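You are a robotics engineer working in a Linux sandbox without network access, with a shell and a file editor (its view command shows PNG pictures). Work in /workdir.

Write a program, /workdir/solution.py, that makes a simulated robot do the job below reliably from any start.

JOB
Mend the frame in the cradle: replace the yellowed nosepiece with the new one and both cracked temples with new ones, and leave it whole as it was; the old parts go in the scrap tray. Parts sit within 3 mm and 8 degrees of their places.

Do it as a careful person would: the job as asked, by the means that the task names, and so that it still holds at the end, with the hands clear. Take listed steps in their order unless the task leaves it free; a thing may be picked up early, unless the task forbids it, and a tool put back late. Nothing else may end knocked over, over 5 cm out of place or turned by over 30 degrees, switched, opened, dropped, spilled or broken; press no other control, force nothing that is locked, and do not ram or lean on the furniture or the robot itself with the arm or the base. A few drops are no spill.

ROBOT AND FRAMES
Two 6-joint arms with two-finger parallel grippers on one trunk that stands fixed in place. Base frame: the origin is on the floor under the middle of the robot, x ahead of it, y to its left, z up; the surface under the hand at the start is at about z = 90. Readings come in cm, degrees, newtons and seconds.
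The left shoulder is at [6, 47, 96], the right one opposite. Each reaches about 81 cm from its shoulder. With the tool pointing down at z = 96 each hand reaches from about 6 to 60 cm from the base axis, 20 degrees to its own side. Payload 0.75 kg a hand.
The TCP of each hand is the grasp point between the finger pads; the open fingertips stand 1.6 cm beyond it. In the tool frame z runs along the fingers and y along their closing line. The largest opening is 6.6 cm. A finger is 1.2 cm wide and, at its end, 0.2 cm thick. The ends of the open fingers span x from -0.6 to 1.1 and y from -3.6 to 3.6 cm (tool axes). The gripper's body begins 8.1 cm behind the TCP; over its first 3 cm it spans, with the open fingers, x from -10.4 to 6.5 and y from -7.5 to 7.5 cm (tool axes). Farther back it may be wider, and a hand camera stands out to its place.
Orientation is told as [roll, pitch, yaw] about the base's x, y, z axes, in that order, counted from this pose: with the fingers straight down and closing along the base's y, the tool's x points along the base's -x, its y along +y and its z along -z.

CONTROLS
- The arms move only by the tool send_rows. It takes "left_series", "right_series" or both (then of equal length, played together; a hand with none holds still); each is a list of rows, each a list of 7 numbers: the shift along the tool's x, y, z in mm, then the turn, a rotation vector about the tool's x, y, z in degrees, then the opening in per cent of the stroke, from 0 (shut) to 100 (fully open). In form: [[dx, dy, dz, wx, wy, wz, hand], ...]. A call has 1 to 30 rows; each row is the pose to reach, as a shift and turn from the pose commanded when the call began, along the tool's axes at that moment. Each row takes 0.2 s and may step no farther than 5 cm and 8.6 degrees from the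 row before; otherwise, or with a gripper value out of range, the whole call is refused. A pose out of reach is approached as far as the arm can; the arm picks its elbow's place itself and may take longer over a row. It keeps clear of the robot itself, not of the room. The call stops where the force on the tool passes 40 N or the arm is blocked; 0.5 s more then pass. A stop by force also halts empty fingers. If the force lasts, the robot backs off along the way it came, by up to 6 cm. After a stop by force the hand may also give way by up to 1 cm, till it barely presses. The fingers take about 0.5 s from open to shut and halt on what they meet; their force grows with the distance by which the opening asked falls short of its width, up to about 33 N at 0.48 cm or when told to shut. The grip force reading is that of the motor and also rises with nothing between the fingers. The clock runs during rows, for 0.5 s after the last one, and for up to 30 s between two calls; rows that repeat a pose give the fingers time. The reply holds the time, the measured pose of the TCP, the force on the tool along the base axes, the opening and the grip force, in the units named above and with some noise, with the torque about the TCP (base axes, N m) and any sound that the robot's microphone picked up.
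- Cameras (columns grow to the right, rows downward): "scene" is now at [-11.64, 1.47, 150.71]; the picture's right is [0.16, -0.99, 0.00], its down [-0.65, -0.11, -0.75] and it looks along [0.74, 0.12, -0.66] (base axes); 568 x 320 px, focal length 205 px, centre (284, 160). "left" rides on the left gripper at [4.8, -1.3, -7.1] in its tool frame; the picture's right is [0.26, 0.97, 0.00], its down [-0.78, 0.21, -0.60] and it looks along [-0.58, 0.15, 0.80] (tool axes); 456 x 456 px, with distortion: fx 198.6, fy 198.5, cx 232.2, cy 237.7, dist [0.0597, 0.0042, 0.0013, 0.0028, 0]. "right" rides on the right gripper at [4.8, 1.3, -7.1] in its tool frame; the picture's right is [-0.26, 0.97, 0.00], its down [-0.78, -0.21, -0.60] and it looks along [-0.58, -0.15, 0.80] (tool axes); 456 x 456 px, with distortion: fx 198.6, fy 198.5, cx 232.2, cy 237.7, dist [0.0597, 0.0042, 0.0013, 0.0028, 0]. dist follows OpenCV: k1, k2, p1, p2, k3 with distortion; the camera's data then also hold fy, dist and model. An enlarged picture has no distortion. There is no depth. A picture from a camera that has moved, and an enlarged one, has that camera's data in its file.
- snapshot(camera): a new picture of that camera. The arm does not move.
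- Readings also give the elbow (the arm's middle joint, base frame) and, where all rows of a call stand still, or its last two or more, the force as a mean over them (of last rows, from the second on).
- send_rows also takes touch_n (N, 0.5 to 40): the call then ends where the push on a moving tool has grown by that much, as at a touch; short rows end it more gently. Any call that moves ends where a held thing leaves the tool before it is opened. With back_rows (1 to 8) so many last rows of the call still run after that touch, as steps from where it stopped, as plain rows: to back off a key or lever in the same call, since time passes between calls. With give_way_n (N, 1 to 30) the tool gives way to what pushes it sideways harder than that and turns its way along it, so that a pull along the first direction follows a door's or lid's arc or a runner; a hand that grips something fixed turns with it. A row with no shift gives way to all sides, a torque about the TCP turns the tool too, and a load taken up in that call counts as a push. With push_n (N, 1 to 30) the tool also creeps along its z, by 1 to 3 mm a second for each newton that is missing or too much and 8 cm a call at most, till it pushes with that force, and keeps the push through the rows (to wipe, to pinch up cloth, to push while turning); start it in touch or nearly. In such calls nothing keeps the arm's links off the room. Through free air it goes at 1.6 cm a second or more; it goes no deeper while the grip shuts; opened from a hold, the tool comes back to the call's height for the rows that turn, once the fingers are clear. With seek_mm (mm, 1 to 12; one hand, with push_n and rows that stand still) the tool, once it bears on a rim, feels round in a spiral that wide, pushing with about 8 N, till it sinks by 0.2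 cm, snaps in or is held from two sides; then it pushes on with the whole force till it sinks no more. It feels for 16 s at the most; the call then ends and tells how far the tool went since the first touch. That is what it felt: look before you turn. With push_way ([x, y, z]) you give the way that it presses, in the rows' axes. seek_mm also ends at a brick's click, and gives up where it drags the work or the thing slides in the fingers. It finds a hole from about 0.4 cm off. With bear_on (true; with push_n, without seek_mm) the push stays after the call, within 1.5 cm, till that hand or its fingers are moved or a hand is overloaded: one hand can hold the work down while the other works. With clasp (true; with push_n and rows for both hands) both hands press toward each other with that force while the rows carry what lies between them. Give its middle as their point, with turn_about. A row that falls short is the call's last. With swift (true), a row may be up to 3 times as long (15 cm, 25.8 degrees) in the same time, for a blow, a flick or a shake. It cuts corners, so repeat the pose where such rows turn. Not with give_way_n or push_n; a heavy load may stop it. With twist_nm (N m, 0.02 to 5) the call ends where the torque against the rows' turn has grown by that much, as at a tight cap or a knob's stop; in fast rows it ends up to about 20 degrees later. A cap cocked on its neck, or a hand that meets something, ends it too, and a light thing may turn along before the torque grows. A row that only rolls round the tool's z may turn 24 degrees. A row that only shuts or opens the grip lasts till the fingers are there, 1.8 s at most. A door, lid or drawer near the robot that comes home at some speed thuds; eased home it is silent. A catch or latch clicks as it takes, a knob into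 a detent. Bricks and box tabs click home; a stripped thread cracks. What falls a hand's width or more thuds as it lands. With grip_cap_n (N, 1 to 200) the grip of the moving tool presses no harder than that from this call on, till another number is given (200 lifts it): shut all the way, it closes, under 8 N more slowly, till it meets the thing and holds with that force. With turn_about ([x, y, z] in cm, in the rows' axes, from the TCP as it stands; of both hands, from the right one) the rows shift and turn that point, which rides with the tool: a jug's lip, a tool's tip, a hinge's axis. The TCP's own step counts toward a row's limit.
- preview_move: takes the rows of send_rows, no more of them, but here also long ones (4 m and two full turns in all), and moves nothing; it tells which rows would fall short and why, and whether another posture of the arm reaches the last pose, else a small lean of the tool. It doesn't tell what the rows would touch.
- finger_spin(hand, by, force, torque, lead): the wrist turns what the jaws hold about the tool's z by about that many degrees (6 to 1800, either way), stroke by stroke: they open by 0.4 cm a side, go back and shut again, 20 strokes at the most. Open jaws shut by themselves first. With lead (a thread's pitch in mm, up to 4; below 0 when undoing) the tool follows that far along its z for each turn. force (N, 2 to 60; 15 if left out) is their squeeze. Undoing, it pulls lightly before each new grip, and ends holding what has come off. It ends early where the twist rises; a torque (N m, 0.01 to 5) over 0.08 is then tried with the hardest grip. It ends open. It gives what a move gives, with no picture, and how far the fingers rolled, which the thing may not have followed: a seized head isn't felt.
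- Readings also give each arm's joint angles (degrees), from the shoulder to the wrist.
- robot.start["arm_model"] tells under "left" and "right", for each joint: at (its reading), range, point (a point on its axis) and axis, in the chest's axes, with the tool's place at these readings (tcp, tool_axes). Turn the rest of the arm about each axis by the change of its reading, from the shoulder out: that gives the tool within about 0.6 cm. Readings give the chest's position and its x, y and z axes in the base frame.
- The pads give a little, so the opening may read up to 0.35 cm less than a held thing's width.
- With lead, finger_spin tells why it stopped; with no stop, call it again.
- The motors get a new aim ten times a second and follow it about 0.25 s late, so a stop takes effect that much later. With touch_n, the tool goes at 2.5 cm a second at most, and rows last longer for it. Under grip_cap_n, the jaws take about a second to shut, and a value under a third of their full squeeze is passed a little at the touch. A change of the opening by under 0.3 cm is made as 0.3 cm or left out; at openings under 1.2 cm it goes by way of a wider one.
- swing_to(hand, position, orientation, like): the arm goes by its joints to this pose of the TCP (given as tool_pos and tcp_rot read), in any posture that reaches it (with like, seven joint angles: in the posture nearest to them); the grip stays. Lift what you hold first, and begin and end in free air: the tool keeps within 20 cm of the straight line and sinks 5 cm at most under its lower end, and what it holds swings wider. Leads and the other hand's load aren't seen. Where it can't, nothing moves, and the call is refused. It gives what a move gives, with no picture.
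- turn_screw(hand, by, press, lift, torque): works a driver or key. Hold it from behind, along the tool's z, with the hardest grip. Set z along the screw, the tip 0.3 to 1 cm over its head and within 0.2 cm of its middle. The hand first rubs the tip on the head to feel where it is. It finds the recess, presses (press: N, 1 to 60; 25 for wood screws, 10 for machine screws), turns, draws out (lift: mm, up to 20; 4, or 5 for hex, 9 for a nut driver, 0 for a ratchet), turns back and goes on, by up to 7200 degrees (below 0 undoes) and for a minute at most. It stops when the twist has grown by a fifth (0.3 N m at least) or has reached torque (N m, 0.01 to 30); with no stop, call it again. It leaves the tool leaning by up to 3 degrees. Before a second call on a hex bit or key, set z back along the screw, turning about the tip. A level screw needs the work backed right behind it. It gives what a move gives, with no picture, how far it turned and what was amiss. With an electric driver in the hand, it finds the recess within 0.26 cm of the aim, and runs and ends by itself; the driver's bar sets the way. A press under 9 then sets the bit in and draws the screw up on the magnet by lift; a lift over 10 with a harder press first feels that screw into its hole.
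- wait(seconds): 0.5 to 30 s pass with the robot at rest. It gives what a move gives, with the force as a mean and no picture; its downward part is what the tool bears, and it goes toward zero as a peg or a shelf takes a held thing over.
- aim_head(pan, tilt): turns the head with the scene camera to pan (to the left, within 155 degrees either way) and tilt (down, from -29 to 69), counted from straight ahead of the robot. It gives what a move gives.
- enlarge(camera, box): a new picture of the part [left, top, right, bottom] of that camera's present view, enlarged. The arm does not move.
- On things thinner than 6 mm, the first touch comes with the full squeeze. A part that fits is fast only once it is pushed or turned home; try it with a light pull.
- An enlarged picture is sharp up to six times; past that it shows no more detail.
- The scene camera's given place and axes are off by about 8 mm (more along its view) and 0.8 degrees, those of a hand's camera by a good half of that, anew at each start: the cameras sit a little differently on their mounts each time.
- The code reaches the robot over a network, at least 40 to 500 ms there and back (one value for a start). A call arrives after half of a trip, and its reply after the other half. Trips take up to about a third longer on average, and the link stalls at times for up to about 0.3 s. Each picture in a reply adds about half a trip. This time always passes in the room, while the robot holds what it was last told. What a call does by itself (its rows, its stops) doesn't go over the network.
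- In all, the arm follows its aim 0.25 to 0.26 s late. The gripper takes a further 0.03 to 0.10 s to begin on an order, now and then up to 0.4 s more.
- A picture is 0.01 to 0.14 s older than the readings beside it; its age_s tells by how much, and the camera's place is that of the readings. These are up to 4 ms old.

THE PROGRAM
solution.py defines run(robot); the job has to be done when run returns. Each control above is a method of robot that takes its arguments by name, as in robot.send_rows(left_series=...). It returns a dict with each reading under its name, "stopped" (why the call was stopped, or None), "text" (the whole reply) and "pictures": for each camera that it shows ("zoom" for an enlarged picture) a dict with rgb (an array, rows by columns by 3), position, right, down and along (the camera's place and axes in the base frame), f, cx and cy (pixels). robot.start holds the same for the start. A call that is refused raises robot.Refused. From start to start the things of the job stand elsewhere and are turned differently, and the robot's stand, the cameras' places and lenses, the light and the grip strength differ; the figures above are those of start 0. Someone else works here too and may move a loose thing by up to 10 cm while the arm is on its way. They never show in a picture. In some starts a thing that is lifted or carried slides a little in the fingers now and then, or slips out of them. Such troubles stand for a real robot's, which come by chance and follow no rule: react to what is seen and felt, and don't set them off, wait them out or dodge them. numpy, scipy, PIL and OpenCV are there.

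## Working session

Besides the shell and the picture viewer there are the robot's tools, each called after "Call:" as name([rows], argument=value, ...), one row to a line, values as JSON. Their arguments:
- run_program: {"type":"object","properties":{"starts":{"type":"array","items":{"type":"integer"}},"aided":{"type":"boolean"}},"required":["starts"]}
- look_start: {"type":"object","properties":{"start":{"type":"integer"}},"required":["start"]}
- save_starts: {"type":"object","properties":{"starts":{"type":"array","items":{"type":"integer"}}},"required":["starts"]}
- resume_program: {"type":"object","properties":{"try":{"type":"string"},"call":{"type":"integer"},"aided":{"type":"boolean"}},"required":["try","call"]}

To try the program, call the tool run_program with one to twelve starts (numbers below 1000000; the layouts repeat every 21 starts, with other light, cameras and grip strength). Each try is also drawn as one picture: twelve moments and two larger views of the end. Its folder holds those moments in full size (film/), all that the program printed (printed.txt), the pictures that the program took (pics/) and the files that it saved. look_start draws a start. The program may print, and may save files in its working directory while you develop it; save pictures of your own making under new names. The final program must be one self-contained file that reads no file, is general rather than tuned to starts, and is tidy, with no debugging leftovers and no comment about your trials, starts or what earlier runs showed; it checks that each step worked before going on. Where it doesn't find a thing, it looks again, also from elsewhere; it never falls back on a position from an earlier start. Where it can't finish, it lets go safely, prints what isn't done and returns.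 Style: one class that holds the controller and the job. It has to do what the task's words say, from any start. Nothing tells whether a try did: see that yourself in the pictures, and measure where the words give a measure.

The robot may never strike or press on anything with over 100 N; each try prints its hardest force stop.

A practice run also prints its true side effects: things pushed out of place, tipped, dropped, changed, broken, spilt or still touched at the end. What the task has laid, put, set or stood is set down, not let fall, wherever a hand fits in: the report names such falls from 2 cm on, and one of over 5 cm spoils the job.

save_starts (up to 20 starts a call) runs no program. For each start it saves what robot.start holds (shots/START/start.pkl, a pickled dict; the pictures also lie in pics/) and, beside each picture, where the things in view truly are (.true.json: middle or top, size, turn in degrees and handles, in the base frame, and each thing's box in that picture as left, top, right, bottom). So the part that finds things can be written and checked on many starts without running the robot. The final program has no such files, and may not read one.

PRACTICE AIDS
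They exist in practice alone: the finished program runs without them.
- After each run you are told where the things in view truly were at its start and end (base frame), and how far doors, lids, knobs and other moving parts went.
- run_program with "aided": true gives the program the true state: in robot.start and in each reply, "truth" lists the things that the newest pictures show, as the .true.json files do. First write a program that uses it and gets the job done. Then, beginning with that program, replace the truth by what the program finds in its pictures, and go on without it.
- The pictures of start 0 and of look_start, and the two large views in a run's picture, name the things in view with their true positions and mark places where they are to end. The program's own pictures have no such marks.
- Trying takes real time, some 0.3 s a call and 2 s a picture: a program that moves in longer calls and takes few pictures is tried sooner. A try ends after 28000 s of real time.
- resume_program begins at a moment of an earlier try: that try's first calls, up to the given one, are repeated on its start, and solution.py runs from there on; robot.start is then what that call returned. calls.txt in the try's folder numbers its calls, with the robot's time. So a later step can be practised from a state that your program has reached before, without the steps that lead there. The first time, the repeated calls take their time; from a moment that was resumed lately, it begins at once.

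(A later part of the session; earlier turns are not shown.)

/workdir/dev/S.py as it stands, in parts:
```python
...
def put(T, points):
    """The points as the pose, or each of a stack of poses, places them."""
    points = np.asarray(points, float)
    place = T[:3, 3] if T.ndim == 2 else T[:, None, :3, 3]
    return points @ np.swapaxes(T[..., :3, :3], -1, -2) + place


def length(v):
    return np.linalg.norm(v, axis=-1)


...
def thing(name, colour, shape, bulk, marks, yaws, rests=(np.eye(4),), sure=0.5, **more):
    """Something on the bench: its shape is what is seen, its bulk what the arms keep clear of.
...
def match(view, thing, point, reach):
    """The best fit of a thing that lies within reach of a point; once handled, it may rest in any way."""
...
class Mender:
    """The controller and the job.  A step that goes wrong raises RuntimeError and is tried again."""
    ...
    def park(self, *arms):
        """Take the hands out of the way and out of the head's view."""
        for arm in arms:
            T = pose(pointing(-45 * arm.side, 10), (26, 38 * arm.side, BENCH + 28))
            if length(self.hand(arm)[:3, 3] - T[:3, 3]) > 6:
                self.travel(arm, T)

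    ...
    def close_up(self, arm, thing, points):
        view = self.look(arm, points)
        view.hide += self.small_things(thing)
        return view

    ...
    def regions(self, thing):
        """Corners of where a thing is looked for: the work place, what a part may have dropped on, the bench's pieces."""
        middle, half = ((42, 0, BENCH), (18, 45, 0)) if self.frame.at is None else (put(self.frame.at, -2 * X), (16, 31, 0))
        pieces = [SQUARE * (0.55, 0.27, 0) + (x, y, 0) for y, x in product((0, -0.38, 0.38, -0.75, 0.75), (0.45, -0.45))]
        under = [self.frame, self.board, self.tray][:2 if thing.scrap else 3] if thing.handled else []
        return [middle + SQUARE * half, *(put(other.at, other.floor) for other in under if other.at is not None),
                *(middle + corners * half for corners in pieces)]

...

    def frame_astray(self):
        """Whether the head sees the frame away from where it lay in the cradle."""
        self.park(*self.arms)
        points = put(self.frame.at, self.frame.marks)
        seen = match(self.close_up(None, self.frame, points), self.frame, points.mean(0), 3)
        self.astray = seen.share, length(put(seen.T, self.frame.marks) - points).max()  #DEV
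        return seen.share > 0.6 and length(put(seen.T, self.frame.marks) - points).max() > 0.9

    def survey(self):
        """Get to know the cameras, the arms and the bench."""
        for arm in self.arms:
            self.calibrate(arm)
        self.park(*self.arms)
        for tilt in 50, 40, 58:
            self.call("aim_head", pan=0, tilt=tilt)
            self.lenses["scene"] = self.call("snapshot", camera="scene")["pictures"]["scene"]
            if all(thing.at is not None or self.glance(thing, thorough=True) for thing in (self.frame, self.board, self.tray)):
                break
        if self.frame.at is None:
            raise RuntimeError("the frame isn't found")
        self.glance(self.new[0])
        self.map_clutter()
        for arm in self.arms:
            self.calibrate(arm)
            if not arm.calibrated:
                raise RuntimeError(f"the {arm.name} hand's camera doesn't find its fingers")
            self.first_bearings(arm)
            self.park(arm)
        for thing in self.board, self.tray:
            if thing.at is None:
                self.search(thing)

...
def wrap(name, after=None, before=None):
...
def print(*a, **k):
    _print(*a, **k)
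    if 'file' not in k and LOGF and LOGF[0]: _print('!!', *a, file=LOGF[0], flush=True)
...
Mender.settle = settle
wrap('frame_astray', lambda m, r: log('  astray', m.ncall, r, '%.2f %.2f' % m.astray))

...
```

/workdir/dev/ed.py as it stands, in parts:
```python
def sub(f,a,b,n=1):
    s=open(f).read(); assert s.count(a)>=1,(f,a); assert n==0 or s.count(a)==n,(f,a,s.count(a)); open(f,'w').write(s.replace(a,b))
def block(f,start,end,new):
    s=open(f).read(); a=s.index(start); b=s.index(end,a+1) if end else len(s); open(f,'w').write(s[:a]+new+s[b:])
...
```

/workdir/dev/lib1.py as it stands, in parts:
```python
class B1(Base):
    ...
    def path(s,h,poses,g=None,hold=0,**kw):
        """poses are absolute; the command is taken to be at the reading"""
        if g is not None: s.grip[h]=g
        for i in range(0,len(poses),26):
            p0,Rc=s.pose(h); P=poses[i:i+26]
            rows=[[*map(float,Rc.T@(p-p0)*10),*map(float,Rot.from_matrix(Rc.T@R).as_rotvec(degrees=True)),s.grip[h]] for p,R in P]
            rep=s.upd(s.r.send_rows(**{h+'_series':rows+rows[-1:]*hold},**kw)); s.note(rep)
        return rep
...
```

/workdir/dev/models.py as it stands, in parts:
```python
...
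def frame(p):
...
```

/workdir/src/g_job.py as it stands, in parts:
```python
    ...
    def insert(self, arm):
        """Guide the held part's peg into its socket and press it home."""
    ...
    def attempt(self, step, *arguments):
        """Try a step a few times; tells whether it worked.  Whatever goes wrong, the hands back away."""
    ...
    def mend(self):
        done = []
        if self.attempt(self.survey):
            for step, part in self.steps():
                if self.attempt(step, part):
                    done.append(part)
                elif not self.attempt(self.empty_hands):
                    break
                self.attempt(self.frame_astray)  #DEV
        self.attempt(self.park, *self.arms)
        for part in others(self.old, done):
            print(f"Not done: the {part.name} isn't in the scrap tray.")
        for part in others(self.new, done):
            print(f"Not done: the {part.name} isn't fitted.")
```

```bash
cd /workdir; grep -h "astray" runs/048*/log.txt | awk '{print $5}' | sort -n | tail -3; python3 - <<'E'
import sys; sys.path.insert(0,'dev')
from ed import *
sub(Ee,'''        under = [self.frame, self.board, self.tray][:2 if thing.scrap else 3] if thing.handled else []
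''','''        under = [self.frame] * (thing.seat == "nose") + [self.board] + [self.tray] * (not thing.scrap) if thing.handled else []
''')
sub(G,'''                self.attempt(self.frame_astray)  #DEV
''','''            self.attempt(self.check_frame)
''')
block(Ee,'''    def frame_astray(self):''','''    def survey(self):''','''    def check_frame(self):
        """Tell if the head sees the frame away from where it lay."""
        self.park(*self.arms)
        points = put(self.frame.at, self.frame.marks)
        seen = match(self.close_up(None, self.frame, points), self.frame, points.mean(0), 3)
        self.astray = seen.share, length(put(seen.T, self.frame.marks) - points).max()  #DEV
        if seen.share > 0.6 and length(put(seen.T, self.frame.marks) - points).max() > 0.9:
            print("Not done: the frame doesn't lie in its cradle.")

''')
sub(H,"wrap('frame_astray'","wrap('check_frame'")
E
bash dev/mk.sh <<'E'
def test(robot):
    Mender(robot).mend()
E
tail -22 src/g_job.py
```

```text
0.16
0.18
0.19
            return [part for part in parts if all(old.seat != part.seat or old.place != "seat" for old in self.old)]

        nose, right, left = self.new
        yield from product([self.take_off], self.old)
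        yield from product([self.put_on], free(nose))
        left_first = self.board.at is not None and self.ease(left, right) > self.ease(right, left) + 0.5
        yield from product([self.put_on], free(left, right) if left_first else free(right, left))

    def mend(self):
        done = []
        if self.attempt(self.survey):
            for step, part in self.steps():
                if self.attempt(step, part):
                    done.append(part)
                elif not self.attempt(self.empty_hands):
                    break
            self.attempt(self.check_frame)
        self.attempt(self.park, *self.arms)
        for part in others(self.old, done):
            print(f"Not done: the {part.name} isn't in the scrap tray.")
        for part in others(self.new, done):
            print(f"Not done: the {part.name} isn't fitted.")
```

Call:
run_program(starts=[153,157,160,161,168,169,171,172,175,176,177,179])

```text
start 153: the program ran to its end; ended at 501 s after 349 calls; force stops 0; side effects: none; picture: runs/052_start153/film.png
truly, at the start (base frame, cm): glasses front middle [45.0, 19.0, 91.8], turned -90.0 degrees; new nosepiece middle [35.3, 17.3, 90.6], turned -32.0 degrees; new temple middle [44.3, 5.3, 97.9], turned -84.0 degrees; new temple middle [44.8, 0.5, 97.9], turned -84.0 degrees; yellowed nosepiece middle [45.2, 19.0, 92.6], turned -90.0 degrees; cracked temple middle [44.9, 25.4, 98.9], turned -90.0 degrees; cracked temple middle [44.9, 12.7, 98.9], turned -90.0 degrees; scrap tray top [44.5, 37.5, 90.4], turned -90.0 degrees; scrap tray middle [44.5, 37.5, 91.7], turned -90.0 degrees; optical screwdriver middle [59.7, 37.4, 90.5], turned -84.0 degrees; black glasses case lid middle [62.0, 56.0, 94.6], turned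 to -0.0 degrees (shut 0.0, open 105.0); glasses case middle [62.0, 56.0, 91.4], turned -90.0 degrees; nose pad pliers middle [69.7, 28.1, 90.5], turned 80.0 degrees; right bench top drawer middle [46.6, 18.0, 77.3], slid to -0.0 (shut 0.0, open 29.0); nose pad pliers arm middle [71.7, 27.4, 90.5], turned to -0.0 degrees (shut 0.0, open 25.0); spares board middle [41.0, 2.5, 91.7], turned -84.0 degrees
truly, at the end (base frame, cm): glasses front middle [45.0, 19.0, 91.8], turned -91.0 degrees; new nosepiece middle [45.1, 19.0, 92.6], turned -92.0 degrees; new temple middle [45.0, 25.4, 98.9], turned -91.0 degrees; new temple middle [44.7, 12.7, 98.9], turned -91.0 degrees; yellowed nosepiece middle [44.4, 41.0, 91.4], turned -1.0 degrees; cracked temple middle [44.2, 37.4, 90.6], turned -96.0 degrees; cracked temple middle [44.3, 40.2, 90.9], turned -106.0 degrees; scrap tray top [44.7, 37.7, 90.4], turned -90.0 degrees; scrap tray middle [44.7, 37.7, 91.7], turned -90.0 degrees; optical screwdriver middle [59.7, 37.4, 90.5], turned -84.0 degrees
truly, parts that move: black glasses case lid turns from 0 (shut) to 105 (open) degrees: -0 at the start, -0 to -0 on the way, -0 at the end; right bench top drawer slides from 0 (shut) to 290 (open) mm: -0 at the start, -0 to -0 on the way, -0 at the end; nose pad pliers arm turns from 0 (shut) to 25 (open) degrees: -0 at the start, -0 to -0 on the way, -0 at the end; blue round glasses left temple turns from 85 (shut) to 0 (open) degrees: 0 at the start, 0 to 0 on the way, 0 at the end; right bench third drawer slides from 0 (shut) to 290 (open) mm: 0 at the start, 0 to 0 on the way, 0 at the end; blue round glasses right temple turns from 85 (shut) to 0 (open) degrees: 0 at the start, 0 to 0 on the way, 0 at the end; frame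 warmer mode dial turns from 0 (shut) to 100 (open) degrees: 0 at the start, 0 to 0 on the way, 0 at the end

start 157: the program ran to its end; ended at 519 s after 366 calls; force stops 0; side effects: none; picture: runs/052_start157/film.png
truly, at the start (base frame, cm): glasses front middle [40.0, -1.0, 91.8], turned -90.0 degrees; new nosepiece middle [28.2, -1.5, 90.6], turned -15.0 degrees; new temple middle [43.9, -16.9, 97.9], turned -78.0 degrees; new temple middle [44.9, -21.6, 97.9], turned -78.0 degrees; yellowed nosepiece middle [40.1, -1.0, 92.6], turned -90.0 degrees; cracked temple middle [39.9, 5.3, 98.9], turned -90.0 degrees; cracked temple middle [39.9, -7.4, 98.9], turned -90.0 degrees; scrap tray top [39.5, 17.5, 90.4], turned -90.0 degrees; scrap tray middle [39.5, 17.5, 91.7], turned -90.0 degrees; optical screwdriver middle [54.7, 17.4, 90.5], turned -84.0 degrees; right bench top drawer middle [41.6, -2.0, 77.3], slid to -0.0 (shut 0.0, open 29.0); spares board middle [40.9, -19.9, 91.7], turned -78.0 degrees; black glasses case lid middle [57.0, 36.0, 94.6], turned to -0.0 degrees (shut 0.0, open 105.0); blue round glasses left temple middle [55.4, -14.5, 92.9], turned to 0.0 degrees (shut 85.0, open 0.0); nose pad pliers middle [64.7, 8.1, 90.5], turned 80.0 degrees; glasses case middle [57.0, 36.0, 91.4], turned -90.0 degrees
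truly, at the end (base frame, cm): glasses front middle [40.0, -1.1, 91.8], turned -89.0 degrees; new nosepiece middle [40.1, -1.1, 92.6], turned -89.0 degrees; new temple middle [39.7, 5.3, 98.9], turned -89.0 degrees; new temple middle [40.0, -7.4, 98.9], turned -89.0 degrees; yellowed nosepiece middle [39.4, 19.2, 91.2], turned -96.0 degrees; cracked temple middle [39.7, 18.3, 90.6], turned -114.0 degrees; cracked temple middle [39.6, 21.2, 90.9], turned -140.0 degrees; scrap tray top [39.5, 18.7, 90.4], turned -90.0 degrees; spares board middle [41.0, -20.1, 91.7], turned -79.0 degrees; scrap tray middle [39.5, 18.7, 91.7], turned -90.0 degrees; black glasses case lid middle [57.0, 36.0, 94.6], turned to -0.0 degrees (shut 0.0, open 105.0); glasses case middle [57.0, 36.0, 91.4], turned -90.0 degrees; glasses middle [54.0, 57.4, 92.1], turned -84.0 degrees
truly, parts that move: right bench top drawer slides from 0 (shut) to 290 (open) mm: -0 at the start, -0 to -0 on the way, -0 at the end; black glasses case lid turns from 0 (shut) to 105 (open) degrees: -0 at the start, -0 to -0 on the way, -0 at the end; blue round glasses left temple turns from 85 (shut) to 0 (open) degrees: 0 at the start, 0 to 0 on the way, 0 at the end; right bench third drawer slides from 0 (shut) to 290 (open) mm: 0 at the start, 0 to 0 on the way, 0 at the end; nose pad pliers arm turns from 0 (shut) to 25 (open) degrees: -0 at the start, -0 to -0 on the way, -0 at the end; blue round glasses right temple turns from 85 (shut) to 0 (open) degrees: 0 at the start, 0 to 0 on the way, 0 at the end; black round glasses right temple turns from 85 (shut) to 0 (open) degrees: 0 at the start, 0 to 0 on the way, 0 at the end; frame warmer mode dial turns from 0 (shut) to 100 (open) degrees: 0 at the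 start, 0 to 0 on the way, 0 at the end

start 160: the program ran to its end; ended at 514 s after 332 calls; force stops 0; side effects: none; picture: runs/052_start160/film.png
truly, at the start (base frame, cm): glasses front middle [40.0, -1.0, 91.8], turned -90.0 degrees; new nosepiece middle [28.6, -4.8, 90.6], turned 22.0 degrees; new temple middle [44.5, -14.2, 97.9], turned -70.0 degrees; new temple middle [46.2, -18.7, 97.9], turned -70.0 degrees; yellowed nosepiece middle [40.2, -1.0, 92.6], turned -90.0 degrees; cracked temple middle [39.9, 5.4, 98.9], turned -90.0 degrees; cracked temple middle [39.9, -7.3, 98.9], turned -90.0 degrees; scrap tray top [39.5, 17.5, 90.4], turned -90.0 degrees; scrap tray middle [39.5, 17.5, 91.7], turned -90.0 degrees; optical screwdriver middle [54.7, 17.4, 90.5], turned -84.0 degrees; spares board middle [42.0, -17.7, 91.7], turned -70.0 degrees; right bench top drawer middle [41.6, -2.0, 77.3], slid to -0.0 (shut 0.0, open 29.0); black glasses case lid middle [57.0, 36.0, 94.6], turned to -0.0 degrees (shut 0.0, open 105.0); blue round glasses left temple middle [55.4, -14.5, 92.9], turned to 0.0 degrees (shut 85.0, open 0.0); nose pad pliers middle [64.7, 8.1, 90.5], turned 80.0 degrees; glasses case middle [57.0, 36.0, 91.4], turned -90.0 degrees
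truly, at the end (base frame, cm): glasses front middle [40.0, -0.9, 91.8], turned -90.0 degrees; new nosepiece middle [40.2, -0.9, 92.6], turned -91.0 degrees; new temple middle [39.9, 5.4, 98.9], turned -90.0 degrees; new temple middle [39.9, -7.3, 98.9], turned -91.0 degrees; yellowed nosepiece middle [39.2, 18.0, 91.6], turned -87.0 degrees; cracked temple middle [39.5, 17.2, 90.6], turned -116.0 degrees; cracked temple middle [38.6, 17.6, 91.2], turned -115.0 degrees; scrap tray top [39.5, 17.7, 90.4], turned -90.0 degrees; scrap tray middle [39.5, 17.7, 91.7], turned -90.0 degrees; spares board middle [42.0, -17.8, 91.7], turned -70.0 degrees; black glasses case lid middle [57.0, 36.0, 94.6], turned to -0.0 degrees (shut 0.0, open 105.0); glasses case middle [57.0, 36.0, 91.4], turned -90.0 degrees; glasses middle [54.0, 57.4, 92.1], turned -84.0 degrees
truly, parts that move: right bench top drawer slides from 0 (shut) to 290 (open) mm: -0 at the start, -0 to -0 on the way, -0 at the end; black glasses case lid turns from 0 (shut) to 105 (open) degrees: -0 at the start, -0 to -0 on the way, -0 at the end; blue round glasses left temple turns from 85 (shut) to 0 (open) degrees: 0 at the start, 0 to 0 on the way, 0 at the end; right bench third drawer slides from 0 (shut) to 290 (open) mm: 0 at the start, 0 to 0 on the way, 0 at the end; blue round glasses right temple turns from 85 (shut) to 0 (open) degrees: 0 at the start, 0 to 0 on the way, 0 at the end; nose pad pliers arm turns from 0 (shut) to 25 (open) degrees: -0 at the start, -0 to -0 on the way, -0 at the end; frame warmer mode dial turns from 0 (shut) to 100 (open) degrees: 0 at the start, 0 to 0 on the way, 0 at the end

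start 161: the program ran to its end; ended at 580 s after 357 calls; force stops 0; side effects: none; picture: runs/052_start161/film.png
truly, at the start (base frame, cm): glasses front middle [40.0, 19.0, 91.8], turned -90.0 degrees; new nosepiece middle [29.4, -0.3, 90.6], turned -87.0 degrees; new temple middle [44.0, 5.0, 97.9], turned -76.0 degrees; new temple middle [45.1, 0.4, 97.9], turned -76.0 degrees; yellowed nosepiece middle [40.2, 19.0, 92.6], turned -90.0 degrees; cracked temple middle [39.9, 25.4, 98.9], turned -90.0 degrees; cracked temple middle [39.9, 12.7, 98.9], turned -90.0 degrees; scrap tray top [39.5, 37.5, 90.4], turned -90.0 degrees; scrap tray middle [39.5, 37.5, 91.7], turned -90.0 degrees; optical screwdriver middle [54.7, 37.4, 90.5], turned -84.0 degrees; spares board middle [41.1, 1.8, 91.7], turned -76.0 degrees; blue round glasses left temple middle [55.4, 5.5, 92.9], turned to 0.0 degrees (shut 85.0, open 0.0); right bench top drawer middle [41.6, 18.0, 77.3], slid to -0.0 (shut 0.0, open 29.0); nose pad pliers middle [64.7, 28.1, 90.5], turned 80.0 degrees; nose pad pliers arm middle [66.7, 27.4, 90.5], turned to -0.0 degrees (shut 0.0, open 25.0); black glasses case lid middle [57.0, 56.0, 94.6], turned to -0.0 degrees (shut 0.0, open 105.0)
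truly, at the end (base frame, cm): glasses front middle [40.0, 19.0, 91.8], turned -91.0 degrees; new nosepiece middle [40.1, 19.0, 92.6], turned -91.0 degrees; new temple middle [40.0, 25.3, 98.9], turned -90.0 degrees; new temple middle [39.7, 12.6, 98.9], turned -91.0 degrees; yellowed nosepiece middle [35.6, 37.6, 91.1], turned 110.0 degrees; cracked temple middle [39.0, 37.9, 90.6], turned -2.0 degrees; cracked temple middle [39.5, 35.7, 90.9], turned 46.0 degrees; scrap tray top [39.5, 37.6, 90.4], turned -90.0 degrees; scrap tray middle [39.5, 37.6, 91.7], turned -90.0 degrees; optical screwdriver middle [54.7, 37.4, 90.5], turned -84.0 degrees; black glasses case lid middle [57.0, 56.0, 94.6], turned to -0.0 degrees (shut 0.0, open 105.0); glasses case middle [57.0, 56.0, 91.4], turned -90.0 degrees
truly, parts that move: blue round glasses left temple turns from 85 (shut) to 0 (open) degrees: 0 at the start, 0 to 0 on the way, 0 at the end; right bench top drawer slides from 0 (shut) to 290 (open) mm: -0 at the start, -0 to -0 on the way, -0 at the end; nose pad pliers arm turns from 0 (shut) to 25 (open) degrees: -0 at the start, -0 to -0 on the way, -0 at the end; black glasses case lid turns from 0 (shut) to 105 (open) degrees: -0 at the start, -0 to -0 on the way, -0 at the end; right bench third drawer slides from 0 (shut) to 290 (open) mm: 0 at the start, 0 to 0 on the way, 0 at the end; blue round glasses right temple turns from 85 (shut) to 0 (open) degrees: 0 at the start, 0 to 0 on the way, 0 at the end

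start 168: the program ran to its end; ended at 707 s after 357 calls; force stops 0; side effects: none; picture: runs/052_start168/film.png
truly, at the start (base frame, cm): glasses front middle [40.0, -1.0, 91.8], turned -90.0 degrees; new temple middle [39.6, -15.3, 97.9], turned -103.0 degrees; new temple middle [38.5, -19.9, 97.9], turned -103.0 degrees; yellowed nosepiece middle [40.1, -1.0, 92.6], turned -90.0 degrees; cracked temple middle [39.9, 5.3, 98.9], turned -90.0 degrees; cracked temple middle [39.9, -7.4, 98.9], turned -90.0 degrees; scrap tray top [39.5, 17.5, 90.4], turned -90.0 degrees; scrap tray middle [39.5, 17.5, 91.7], turned -90.0 degrees; spares board middle [35.6, -16.8, 91.7], turned -103.0 degrees; optical screwdriver middle [54.7, 17.4, 90.5], turned -84.0 degrees; right bench top drawer middle [41.6, -2.0, 77.3], slid to -0.0 (shut 0.0, open 29.0); blue round glasses left temple middle [55.4, -14.5, 92.9], turned to 0.0 degrees (shut 85.0, open 0.0); nose pad pliers middle [64.7, 8.1, 90.5], turned 80.0 degrees; nose pad pliers arm middle [66.7, 7.4, 90.5], turned to -0.0 degrees (shut 0.0, open 25.0); black glasses case lid middle [57.0, 36.0, 94.6], turned to -0.0 degrees (shut 0.0, open 105.0); job tray middle [62.0, -14.0, 92.1], turned 0.0 degrees
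truly, at the end (base frame, cm): glasses front middle [40.0, -1.1, 91.8], turned -89.0 degrees; new nosepiece middle [40.2, -1.0, 92.6], turned -89.0 degrees; new temple middle [39.7, 5.3, 98.9], turned -90.0 degrees; new temple middle [40.0, -7.4, 98.9], turned -89.0 degrees; yellowed nosepiece middle [39.3, 18.0, 91.4], turned 1.0 degrees; cracked temple middle [39.4, 17.9, 90.6], turned 132.0 degrees; cracked temple middle [39.1, 14.0, 91.8], turned -98.0 degrees; scrap tray top [39.3, 17.2, 90.4], turned -90.0 degrees; spares board middle [35.5, -16.8, 91.7], turned -104.0 degrees; scrap tray middle [39.3, 17.2, 91.7], turned -90.0 degrees; black glasses case lid middle [57.0, 36.0, 94.6], turned to -0.0 degrees (shut 0.0, open 105.0); glasses case middle [57.0, 36.0, 91.4], turned -90.0 degrees; glasses middle [54.0, 57.4, 92.1], turned -84.0 degrees; optical screwdriver middle [54.7, 17.4, 90.5], turned -84.0 degrees
truly, parts that move: right bench top drawer slides from 0 (shut) to 290 (open) mm: -0 at the start, -0 to -0 on the way, -0 at the end; blue round glasses left temple turns from 85 (shut) to 0 (open) degrees: 0 at the start, 0 to 0 on the way, 0 at the end; nose pad pliers arm turns from 0 (shut) to 25 (open) degrees: -0 at the start, -0 to -0 on the way, -0 at the end; black glasses case lid turns from 0 (shut) to 105 (open) degrees: -0 at the start, -0 to -0 on the way, -0 at the end; right bench third drawer slides from 0 (shut) to 290 (open) mm: 0 at the start, 0 to 0 on the way, 0 at the end; blue round glasses right temple turns from 85 (shut) to 0 (open) degrees: 0 at the start, 0 to 0 on the way, 0 at the end; black round glasses right temple turns from 85 (shut) to 0 (open) degrees: 0 at the start, 0 to 0 on the way, 0 at the end; frame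 warmer mode dial turns from 0 (shut) to 100 (open) degrees: 0 at the start, 0 to 0 on the way, 0 at the end

start 169: the program ran to its end; ended at 591 s after 379 calls; force stops 0; side effects: none; picture: runs/052_start169/film.png
truly, at the start (base frame, cm): glasses front middle [40.0, -1.0, 91.8], turned -90.0 degrees; new nosepiece middle [50.3, -10.8, 90.6], turned 49.0 degrees; new temple middle [37.8, -19.0, 97.9], turned -79.0 degrees; new temple middle [38.7, -23.7, 97.9], turned -79.0 degrees; yellowed nosepiece middle [40.2, -1.0, 92.6], turned -90.0 degrees; cracked temple middle [39.9, 5.4, 98.9], turned -90.0 degrees; cracked temple middle [39.9, -7.3, 98.9], turned -90.0 degrees; scrap tray top [39.5, 17.5, 90.4], turned -90.0 degrees; spares board middle [34.7, -22.0, 91.7], turned -79.0 degrees; scrap tray middle [39.5, 17.5, 91.7], turned -90.0 degrees; blue round glasses left temple middle [55.4, -14.5, 92.9], turned to 0.0 degrees (shut 85.0, open 0.0); optical screwdriver middle [54.7, 17.4, 90.5], turned -84.0 degrees; glasses middle [62.0, -22.0, 92.5], turned 0.0 degrees; job tray middle [62.0, -14.0, 92.1], turned 0.0 degrees; right bench top drawer middle [41.6, -2.0, 77.3], slid to -0.0 (shut 0.0, open 29.0); blue round glasses right temple middle [68.6, -14.5, 92.9], turned to 0.0 degrees (shut 85.0, open 0.0)
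truly, at the end (base frame, cm): glasses front middle [40.0, -0.9, 91.8], turned -90.0 degrees; new nosepiece middle [40.2, -0.9, 92.6], turned -90.0 degrees; new temple middle [39.9, 5.4, 98.9], turned -90.0 degrees; new temple middle [39.9, -7.3, 98.9], turned -90.0 degrees; yellowed nosepiece middle [39.5, 17.6, 91.3], turned 178.0 degrees; cracked temple middle [39.6, 17.5, 90.6], turned -100.0 degrees; cracked temple middle [40.2, 20.1, 90.9], turned -105.0 degrees; scrap tray top [39.7, 17.3, 90.4], turned -90.0 degrees; spares board middle [34.7, -21.9, 91.7], turned -79.0 degrees; scrap tray middle [39.7, 17.3, 91.7], turned -90.0 degrees; black glasses case lid middle [57.0, 36.0, 94.6], turned to -0.0 degrees (shut 0.0, open 105.0); glasses case middle [57.0, 36.0, 91.4], turned -90.0 degrees; glasses middle [54.0, 57.4, 92.1], turned -84.0 degrees
truly, parts that move: blue round glasses left temple turns from 85 (shut) to 0 (open) degrees: 0 at the start, 0 to 0 on the way, 0 at the end; right bench top drawer slides from 0 (shut) to 290 (open) mm: -0 at the start, -0 to -0 on the way, -0 at the end; blue round glasses right temple turns from 85 (shut) to 0 (open) degrees: 0 at the start, 0 to 0 on the way, 0 at the end; black glasses case lid turns from 0 (shut) to 105 (open) degrees: -0 at the start, -0 to -0 on the way, -0 at the end; right bench third drawer slides from 0 (shut) to 290 (open) mm: 0 at the start, 0 to 0 on the way, 0 at the end; nose pad pliers arm turns from 0 (shut) to 25 (open) degrees: -0 at the start, -0 to -0 on the way, -0 at the end; frame warmer mode dial turns from 0 (shut) to 100 (open) degrees: 0 at the start, 0 to 0 on the way, 0 at the end
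the yellowed nosepiece slipped out of the left hand

start 171: the program ran to its end; ended at 559 s after 342 calls; force stops 0; side effects: none; picture: runs/052_start171/film.png
truly, at the start (base frame, cm): glasses front middle [40.0, -1.0, 91.8], turned -90.0 degrees; new nosepiece middle [29.0, -25.9, 90.6], turned -151.0 degrees; new temple middle [47.2, -18.2, 97.9], turned -94.0 degrees; new temple middle [46.9, -22.9, 97.9], turned -94.0 degrees; yellowed nosepiece middle [40.1, -1.0, 92.6], turned -90.0 degrees; cracked temple middle [39.9, 5.3, 98.9], turned -90.0 degrees; cracked temple middle [39.9, -7.4, 98.9], turned -90.0 degrees; scrap tray top [39.5, 17.5, 90.4], turned -90.0 degrees; scrap tray middle [39.5, 17.5, 91.7], turned -90.0 degrees; optical screwdriver middle [54.7, 17.4, 90.5], turned -84.0 degrees; right bench top drawer middle [41.6, -2.0, 77.3], slid to -0.0 (shut 0.0, open 29.0); spares board middle [43.5, -20.3, 91.7], turned -94.0 degrees; black glasses case lid middle [57.0, 36.0, 94.6], turned to -0.0 degrees (shut 0.0, open 105.0); nose pad pliers middle [64.7, 8.1, 90.5], turned 80.0 degrees; glasses case middle [57.0, 36.0, 91.4], turned -90.0 degrees; nose pad pliers arm middle [66.7, 7.4, 90.5], turned to -0.0 degrees (shut 0.0, open 25.0)
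truly, at the end (base frame, cm): glasses front middle [40.0, -1.0, 91.8], turned -89.0 degrees; new nosepiece middle [40.1, -1.0, 92.6], turned -89.0 degrees; new temple middle [39.7, 5.4, 98.9], turned -88.0 degrees; new temple middle [40.0, -7.3, 98.9], turned -90.0 degrees; yellowed nosepiece middle [39.6, 17.0, 91.4], turned 179.0 degrees; cracked temple middle [38.8, 17.2, 90.6], turned -91.0 degrees; cracked temple middle [40.1, 20.2, 90.9], turned -104.0 degrees; scrap tray top [39.7, 17.3, 90.4], turned -90.0 degrees; spares board middle [43.4, -20.4, 91.7], turned -94.0 degrees; scrap tray middle [39.7, 17.3, 91.7], turned -90.0 degrees; black glasses case lid middle [57.0, 36.0, 94.6], turned to -0.0 degrees (shut 0.0, open 105.0); glasses case middle [57.0, 36.0, 91.4], turned -90.0 degrees; glasses middle [54.0, 57.4, 92.1], turned -84.0 degrees
truly, parts that move: right bench top drawer slides from 0 (shut) to 290 (open) mm: -0 at the start, -0 to -0 on the way, -0 at the end; black glasses case lid turns from 0 (shut) to 105 (open) degrees: -0 at the start, -0 to -0 on the way, -0 at the end; nose pad pliers arm turns from 0 (shut) to 25 (open) degrees: -0 at the start, -0 to -0 on the way, -0 at the end; blue round glasses left temple turns from 85 (shut) to 0 (open) degrees: 0 at the start, 0 to 0 on the way, 0 at the end; right bench third drawer slides from 0 (shut) to 290 (open) mm: 0 at the start, 0 to 0 on the way, 0 at the end; blue round glasses right temple turns from 85 (shut) to 0 (open) degrees: 0 at the start, 0 to 0 on the way, 0 at the end; frame warmer mode dial turns from 0 (shut) to 100 (open) degrees: 0 at the start, 0 to 0 on the way, 0 at the end

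start 172: the program ran to its end; ended at 581 s after 338 calls; force stops 0; side effects: none; picture: runs/052_start172/film.png
truly, at the start (base frame, cm): glasses front middle [40.0, 19.0, 91.8], turned -90.0 degrees; new nosepiece middle [29.2, 7.8, 90.6], turned 122.0 degrees; new temple middle [43.6, 5.4, 97.9], turned -81.0 degrees; yellowed nosepiece middle [40.2, 19.0, 92.6], turned -90.0 degrees; cracked temple middle [39.9, 25.4, 98.9], turned -90.0 degrees; cracked temple middle [39.9, 12.7, 98.9], turned -90.0 degrees; scrap tray top [39.5, 37.5, 90.4], turned -90.0 degrees; scrap tray middle [39.5, 37.5, 91.7], turned -90.0 degrees; optical screwdriver middle [54.7, 37.4, 90.5], turned -84.0 degrees; black glasses case lid middle [57.0, 56.0, 94.6], turned to -0.0 degrees (shut 0.0, open 105.0); right bench top drawer middle [41.6, 18.0, 77.3], slid to -0.0 (shut 0.0, open 29.0); spares board middle [40.5, 2.5, 91.7], turned -81.0 degrees; glasses case middle [57.0, 56.0, 91.4], turned -90.0 degrees; nose pad pliers middle [64.7, 28.1, 90.5], turned 80.0 degrees; nose pad pliers arm middle [66.7, 27.4, 90.5], turned to -0.0 degrees (shut 0.0, open 25.0)
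truly, at the end (base frame, cm): glasses front middle [40.0, 19.0, 91.8], turned -90.0 degrees; new nosepiece middle [40.1, 19.0, 92.6], turned -91.0 degrees; new temple middle [39.9, 25.3, 98.9], turned -89.0 degrees; new temple middle [39.8, 12.7, 98.9], turned -90.0 degrees; yellowed nosepiece middle [36.3, 35.3, 91.2], turned -76.0 degrees; cracked temple middle [39.3, 37.7, 90.6], turned -99.0 degrees; cracked temple middle [39.9, 40.2, 90.9], turned -106.0 degrees; scrap tray top [39.7, 37.7, 90.4], turned -90.0 degrees; scrap tray middle [39.7, 37.7, 91.7], turned -90.0 degrees; optical screwdriver middle [54.7, 37.4, 90.5], turned -84.0 degrees; black glasses case lid middle [57.0, 56.0, 94.6], turned to -0.0 degrees (shut 0.0, open 105.0)
truly, parts that move: black glasses case lid turns from 0 (shut) to 105 (open) degrees: -0 at the start, -0 to -0 on the way, -0 at the end; right bench top drawer slides from 0 (shut) to 290 (open) mm: -0 at the start, -0 to -0 on the way, -0 at the end; nose pad pliers arm turns from 0 (shut) to 25 (open) degrees: -0 at the start, -0 to -0 on the way, -0 at the end; blue round glasses left temple turns from 85 (shut) to 0 (open) degrees: 0 at the start, 0 to 0 on the way, 0 at the end; right bench third drawer slides from 0 (shut) to 290 (open) mm: 0 at the start, 0 to 0 on the way, 0 at the end; blue round glasses right temple turns from 85 (shut) to 0 (open) degrees: 0 at the start, 0 to 0 on the way, 0 at the end; frame warmer mode dial turns from 0 (shut) to 100 (open) degrees: 0 at the start, 0 to 0 on the way, 0 at the end

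start 175: the program ran to its end; ended at 639 s after 403 calls; force stops 0; side effects: none; picture: runs/052_start175/film.png
truly, at the start (base frame, cm): glasses front middle [40.0, 19.0, 91.8], turned -90.0 degrees; new nosepiece middle [41.5, -6.3, 90.6], turned 78.0 degrees; new temple middle [38.6, 3.0, 97.9], turned -90.0 degrees; new temple middle [38.6, -1.8, 97.9], turned -90.0 degrees; cracked temple middle [39.9, 25.4, 98.9], turned -90.0 degrees; cracked temple middle [39.9, 12.7, 98.9], turned -90.0 degrees; scrap tray top [39.5, 37.5, 90.4], turned -90.0 degrees; scrap tray middle [39.5, 37.5, 91.7], turned -90.0 degrees; optical screwdriver middle [54.7, 37.4, 90.5], turned -84.0 degrees; spares board middle [35.0, 0.6, 91.7], turned -90.0 degrees; black glasses case lid middle [57.0, 56.0, 94.6], turned to -0.0 degrees (shut 0.0, open 105.0); right bench top drawer middle [41.6, 18.0, 77.3], slid to -0.0 (shut 0.0, open 29.0)
truly, at the end (base frame, cm): glasses front middle [40.0, 18.9, 91.8], turned -90.0 degrees; new nosepiece middle [40.1, 18.9, 92.6], turned -90.0 degrees; new temple middle [39.8, 25.3, 98.9], turned -90.0 degrees; new temple middle [39.9, 12.6, 98.9], turned -90.0 degrees; yellowed nosepiece middle [43.7, 37.5, 91.1], turned -66.0 degrees; cracked temple middle [38.8, 37.2, 90.6], turned -96.0 degrees; cracked temple middle [39.3, 40.3, 90.9], turned -107.0 degrees; scrap tray top [39.4, 37.5, 90.4], turned -90.0 degrees; scrap tray middle [39.4, 37.5, 91.7], turned -90.0 degrees; optical screwdriver middle [54.7, 37.4, 90.5], turned -84.0 degrees; black glasses case lid middle [57.0, 56.0, 94.6], turned to -0.0 degrees (shut 0.0, open 105.0)
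truly, parts that move: black glasses case lid turns from 0 (shut) to 105 (open) degrees: -0 at the start, -0 to -0 on the way, -0 at the end; right bench top drawer slides from 0 (shut) to 290 (open) mm: -0 at the start, -0 to -0 on the way, -0 at the end; blue round glasses left temple turns from 85 (shut) to 0 (open) degrees: 0 at the start, 0 to 0 on the way, 0 at the end; right bench third drawer slides from 0 (shut) to 290 (open) mm: 0 at the start, 0 to 0 on the way, 0 at the end; blue round glasses right temple turns from 85 (shut) to 0 (open) degrees: 0 at the start, 0 to 0 on the way, 0 at the end; nose pad pliers arm turns from 0 (shut) to 25 (open) degrees: -0 at the start, -0 to -0 on the way, -0 at the end; frame warmer mode dial turns from 0 (shut) to 100 (open) degrees: 0 at the start, 0 to 0 on the way, 0 at the end
the right hand missed the new nosepiece

start 176: the program ran to its end; ended at 622 s after 386 calls; force stops 0; side effects: none; picture: runs/052_start176/film.png
truly, at the start (base frame, cm): glasses front middle [40.0, 9.0, 91.8], turned -90.0 degrees; new nosepiece middle [47.4, 13.5, 90.6], turned -134.0 degrees; new temple middle [42.3, -7.7, 97.9], turned -79.0 degrees; new temple middle [43.2, -12.4, 97.9], turned -79.0 degrees; cracked temple middle [39.9, 15.3, 98.9], turned -90.0 degrees; cracked temple middle [39.9, 2.6, 98.9], turned -90.0 degrees; scrap tray top [39.5, 27.5, 90.4], turned -90.0 degrees; scrap tray middle [39.5, 27.5, 91.7], turned -90.0 degrees; optical screwdriver middle [54.7, 27.4, 90.5], turned -84.0 degrees; right bench top drawer middle [41.6, 8.0, 77.3], slid to -0.0 (shut 0.0, open 29.0); spares board middle [39.2, -10.7, 91.7], turned -79.0 degrees; black glasses case lid middle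 [57.0, 46.0, 94.6], turned to -0.0 degrees (shut 0.0, open 105.0); nose pad pliers middle [64.7, 18.1, 90.5], turned 80.0 degrees; glasses case middle [57.0, 46.0, 91.4], turned -90.0 degrees; nose pad pliers arm middle [66.7, 17.4, 90.5], turned to -0.0 degrees (shut 0.0, open 25.0)
truly, at the end (base frame, cm): glasses front middle [40.0, 9.0, 91.8], turned -91.0 degrees; new nosepiece middle [40.2, 9.0, 92.6], turned -91.0 degrees; new temple middle [40.0, 15.4, 98.9], turned -91.0 degrees; new temple middle [39.7, 2.7, 98.9], turned -90.0 degrees; yellowed nosepiece middle [35.6, 26.7, 91.2], turned 127.0 degrees; cracked temple middle [39.7, 28.0, 90.6], turned -101.0 degrees; cracked temple middle [39.5, 30.0, 91.1], turned -96.0 degrees; scrap tray top [39.6, 27.2, 90.4], turned -90.0 degrees; scrap tray middle [39.6, 27.2, 91.7], turned -90.0 degrees; black glasses case lid middle [57.0, 46.0, 94.6], turned to -0.0 degrees (shut 0.0, open 105.0); optical screwdriver middle [54.7, 27.4, 90.5], turned -84.0 degrees; spares board middle [39.2, -10.7, 91.7], turned -79.0 degrees; glasses case middle [57.0, 46.0, 91.4], turned -90.0 degrees
truly, parts that move: right bench top drawer slides from 0 (shut) to 290 (open) mm: -0 at the start, -0 to -0 on the way, -0 at the end; black glasses case lid turns from 0 (shut) to 105 (open) degrees: -0 at the start, -0 to -0 on the way, -0 at the end; nose pad pliers arm turns from 0 (shut) to 25 (open) degrees: -0 at the start, -0 to -0 on the way, -0 at the end; blue round glasses left temple turns from 85 (shut) to 0 (open) degrees: 0 at the start, 0 to 0 on the way, 0 at the end; right bench third drawer slides from 0 (shut) to 290 (open) mm: 0 at the start, 0 to 0 on the way, 0 at the end; blue round glasses right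 temple turns from 85 (shut) to 0 (open) degrees: 0 at the start, 0 to 0 on the way, 0 at the end; frame warmer mode dial turns from 0 (shut) to 100 (open) degrees: 0 at the start, 0 to 0 on the way, 0 at the end
the cracked left temple isn't seen in the scrap tray

start 177: the program ran to its end; ended at 547 s after 371 calls; force stops 0; side effects: none; picture: runs/052_start177/film.png
truly, at the start (base frame, cm): glasses front middle [40.0, -1.0, 91.8], turned -90.0 degrees; new nosepiece middle [48.4, -3.1, 90.6], turned 52.0 degrees; new temple middle [38.6, -18.6, 97.9], turned -80.0 degrees; new temple middle [39.4, -23.3, 97.9], turned -80.0 degrees; yellowed nosepiece middle [40.2, -1.0, 92.6], turned -90.0 degrees; cracked temple middle [39.9, 5.4, 98.9], turned -90.0 degrees; cracked temple middle [39.9, -7.3, 98.9], turned -90.0 degrees; scrap tray top [39.5, 17.5, 90.4], turned -90.0 degrees; scrap tray middle [39.5, 17.5, 91.7], turned -90.0 degrees; optical screwdriver middle [54.7, 17.4, 90.5], turned -84.0 degrees; right bench top drawer middle [41.6, -2.0, 77.3], slid to -0.0 (shut 0.0, open 29.0); spares board middle [35.5, -21.6, 91.7], turned -80.0 degrees; blue round glasses left temple middle [55.4, -14.5, 92.9], turned to 0.0 degrees (shut 85.0, open 0.0); black glasses case lid middle [57.0, 36.0, 94.6], turned to -0.0 degrees (shut 0.0, open 105.0); nose pad pliers middle [64.7, 8.1, 90.5], turned 80.0 degrees; glasses case middle [57.0, 36.0, 91.4], turned -90.0 degrees
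truly, at the end (base frame, cm): glasses front middle [40.0, -0.9, 91.8], turned -91.0 degrees; new nosepiece middle [40.2, -0.9, 92.6], turned -94.0 degrees; new temple middle [40.0, 5.4, 98.9], turned -91.0 degrees; new temple middle [39.8, -7.3, 98.9], turned -91.0 degrees; yellowed nosepiece middle [39.5, 17.5, 91.6], turned 85.0 degrees; cracked temple middle [39.6, 17.7, 90.6], turned 77.0 degrees; cracked temple middle [39.4, 19.8, 90.9], turned -137.0 degrees; scrap tray top [39.5, 16.9, 90.4], turned -90.0 degrees; spares board middle [35.3, -21.7, 91.7], turned -80.0 degrees; scrap tray middle [39.5, 16.9, 91.7], turned -90.0 degrees; black glasses case lid middle [57.0, 36.0, 94.6], turned to -0.0 degrees (shut 0.0, open 105.0); glasses case middle [57.0, 36.0, 91.4], turned -90.0 degrees; glasses middle [54.0, 57.4, 92.1], turned -84.0 degrees; blue round glasses left temple middle [55.4, -14.5, 92.9], turned to 0.0 degrees (shut 85.0, open 0.0); optical screwdriver middle [54.7, 17.4, 90.5], turned -84.0 degrees
truly, parts that move: right bench top drawer slides from 0 (shut) to 290 (open) mm: -0 at the start, -0 to -0 on the way, -0 at the end; blue round glasses left temple turns from 85 (shut) to 0 (open) degrees: 0 at the start, 0 to 0 on the way, 0 at the end; black glasses case lid turns from 0 (shut) to 105 (open) degrees: -0 at the start, -0 to -0 on the way, -0 at the end; right bench third drawer slides from 0 (shut) to 290 (open) mm: 0 at the start, 0 to 0 on the way, 0 at the end; nose pad pliers arm turns from 0 (shut) to 25 (open) degrees: -0 at the start, -0 to -0 on the way, -0 at the end; blue round glasses right temple turns from 85 (shut) to 0 (open) degrees: 0 at the start, 0 to 0 on the way, 0 at the end; frame warmer mode dial turns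 from 0 (shut) to 100 (open) degrees: 0 at the start, 0 to 0 on the way, 0 at the end

start 179: the program ran to its end; ended at 549 s after 363 calls; force stops 0; side effects: none; picture: runs/052_start179/film.png
truly, at the start (base frame, cm): glasses front middle [40.0, -1.0, 91.8], turned -90.0 degrees; new temple middle [40.3, -17.2, 97.9], turned -97.0 degrees; new temple middle [39.7, -22.0, 97.9], turned -97.0 degrees; yellowed nosepiece middle [40.1, -1.0, 92.6], turned -90.0 degrees; cracked temple middle [39.9, 5.3, 98.9], turned -90.0 degrees; cracked temple middle [39.9, -7.4, 98.9], turned -90.0 degrees; scrap tray top [39.5, 17.5, 90.4], turned -90.0 degrees; scrap tray middle [39.5, 17.5, 91.7], turned -90.0 degrees; optical screwdriver middle [54.7, 17.4, 90.5], turned -84.0 degrees; spares board middle [36.5, -19.2, 91.7], turned -97.0 degrees; right bench top drawer middle [41.6, -2.0, 77.3], slid to -0.0 (shut 0.0, open 29.0); blue round glasses left temple middle [55.4, -14.5, 92.9], turned to 0.0 degrees (shut 85.0, open 0.0); black glasses case lid middle [57.0, 36.0, 94.6], turned to -0.0 degrees (shut 0.0, open 105.0); nose pad pliers middle [64.7, 8.1, 90.5], turned 80.0 degrees; glasses case middle [57.0, 36.0, 91.4], turned -90.0 degrees
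truly, at the end (base frame, cm): glasses front middle [40.0, -1.1, 91.8], turned -89.0 degrees; new nosepiece middle [40.1, -1.1, 92.6], turned -89.0 degrees; new temple middle [39.7, 5.3, 98.9], turned -90.0 degrees; new temple middle [40.0, -7.4, 98.9], turned -89.0 degrees; yellowed nosepiece middle [39.8, 17.5, 91.3], turned 74.0 degrees; cracked temple middle [39.5, 17.3, 90.6], turned 83.0 degrees; cracked temple middle [39.0, 14.7, 90.9], turned 77.0 degrees; scrap tray top [39.5, 17.1, 90.4], turned -90.0 degrees; spares board middle [36.5, -19.2, 91.7], turned -97.0 degrees; scrap tray middle [39.5, 17.1, 91.7], turned -90.0 degrees; black glasses case lid middle [57.0, 36.0, 94.6], turned to -0.0 degrees (shut 0.0, open 105.0); glasses case middle [57.0, 36.0, 91.4], turned -90.0 degrees; glasses middle [54.0, 57.4, 92.1], turned -84.0 degrees; optical screwdriver middle [54.7, 17.4, 90.5], turned -84.0 degrees
truly, parts that move: right bench top drawer slides from 0 (shut) to 290 (open) mm: -0 at the start, -0 to -0 on the way, -0 at the end; blue round glasses left temple turns from 85 (shut) to 0 (open) degrees: 0 at the start, 0 to 0 on the way, 0 at the end; black glasses case lid turns from 0 (shut) to 105 (open) degrees: -0 at the start, -0 to -0 on the way, -0 at the end; right bench third drawer slides from 0 (shut) to 290 (open) mm: 0 at the start, 0 to 0 on the way, 0 at the end; nose pad pliers arm turns from 0 (shut) to 25 (open) degrees: -0 at the start, -0 to -0 on the way, -0 at the end; blue round glasses right temple turns from 85 (shut) to 0 (open) degrees: 0 at the start, 0 to 0 on the way, 0 at the end; black round glasses right temple turns from 85 (shut) to 0 (open) degrees: 0 at the start, 0 to 0 on the way, 0 at the end; frame warmer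 mode dial turns from 0 (shut) to 100 (open) degrees: 0 at the start, 0 to 0 on the way, 0 at the end
```

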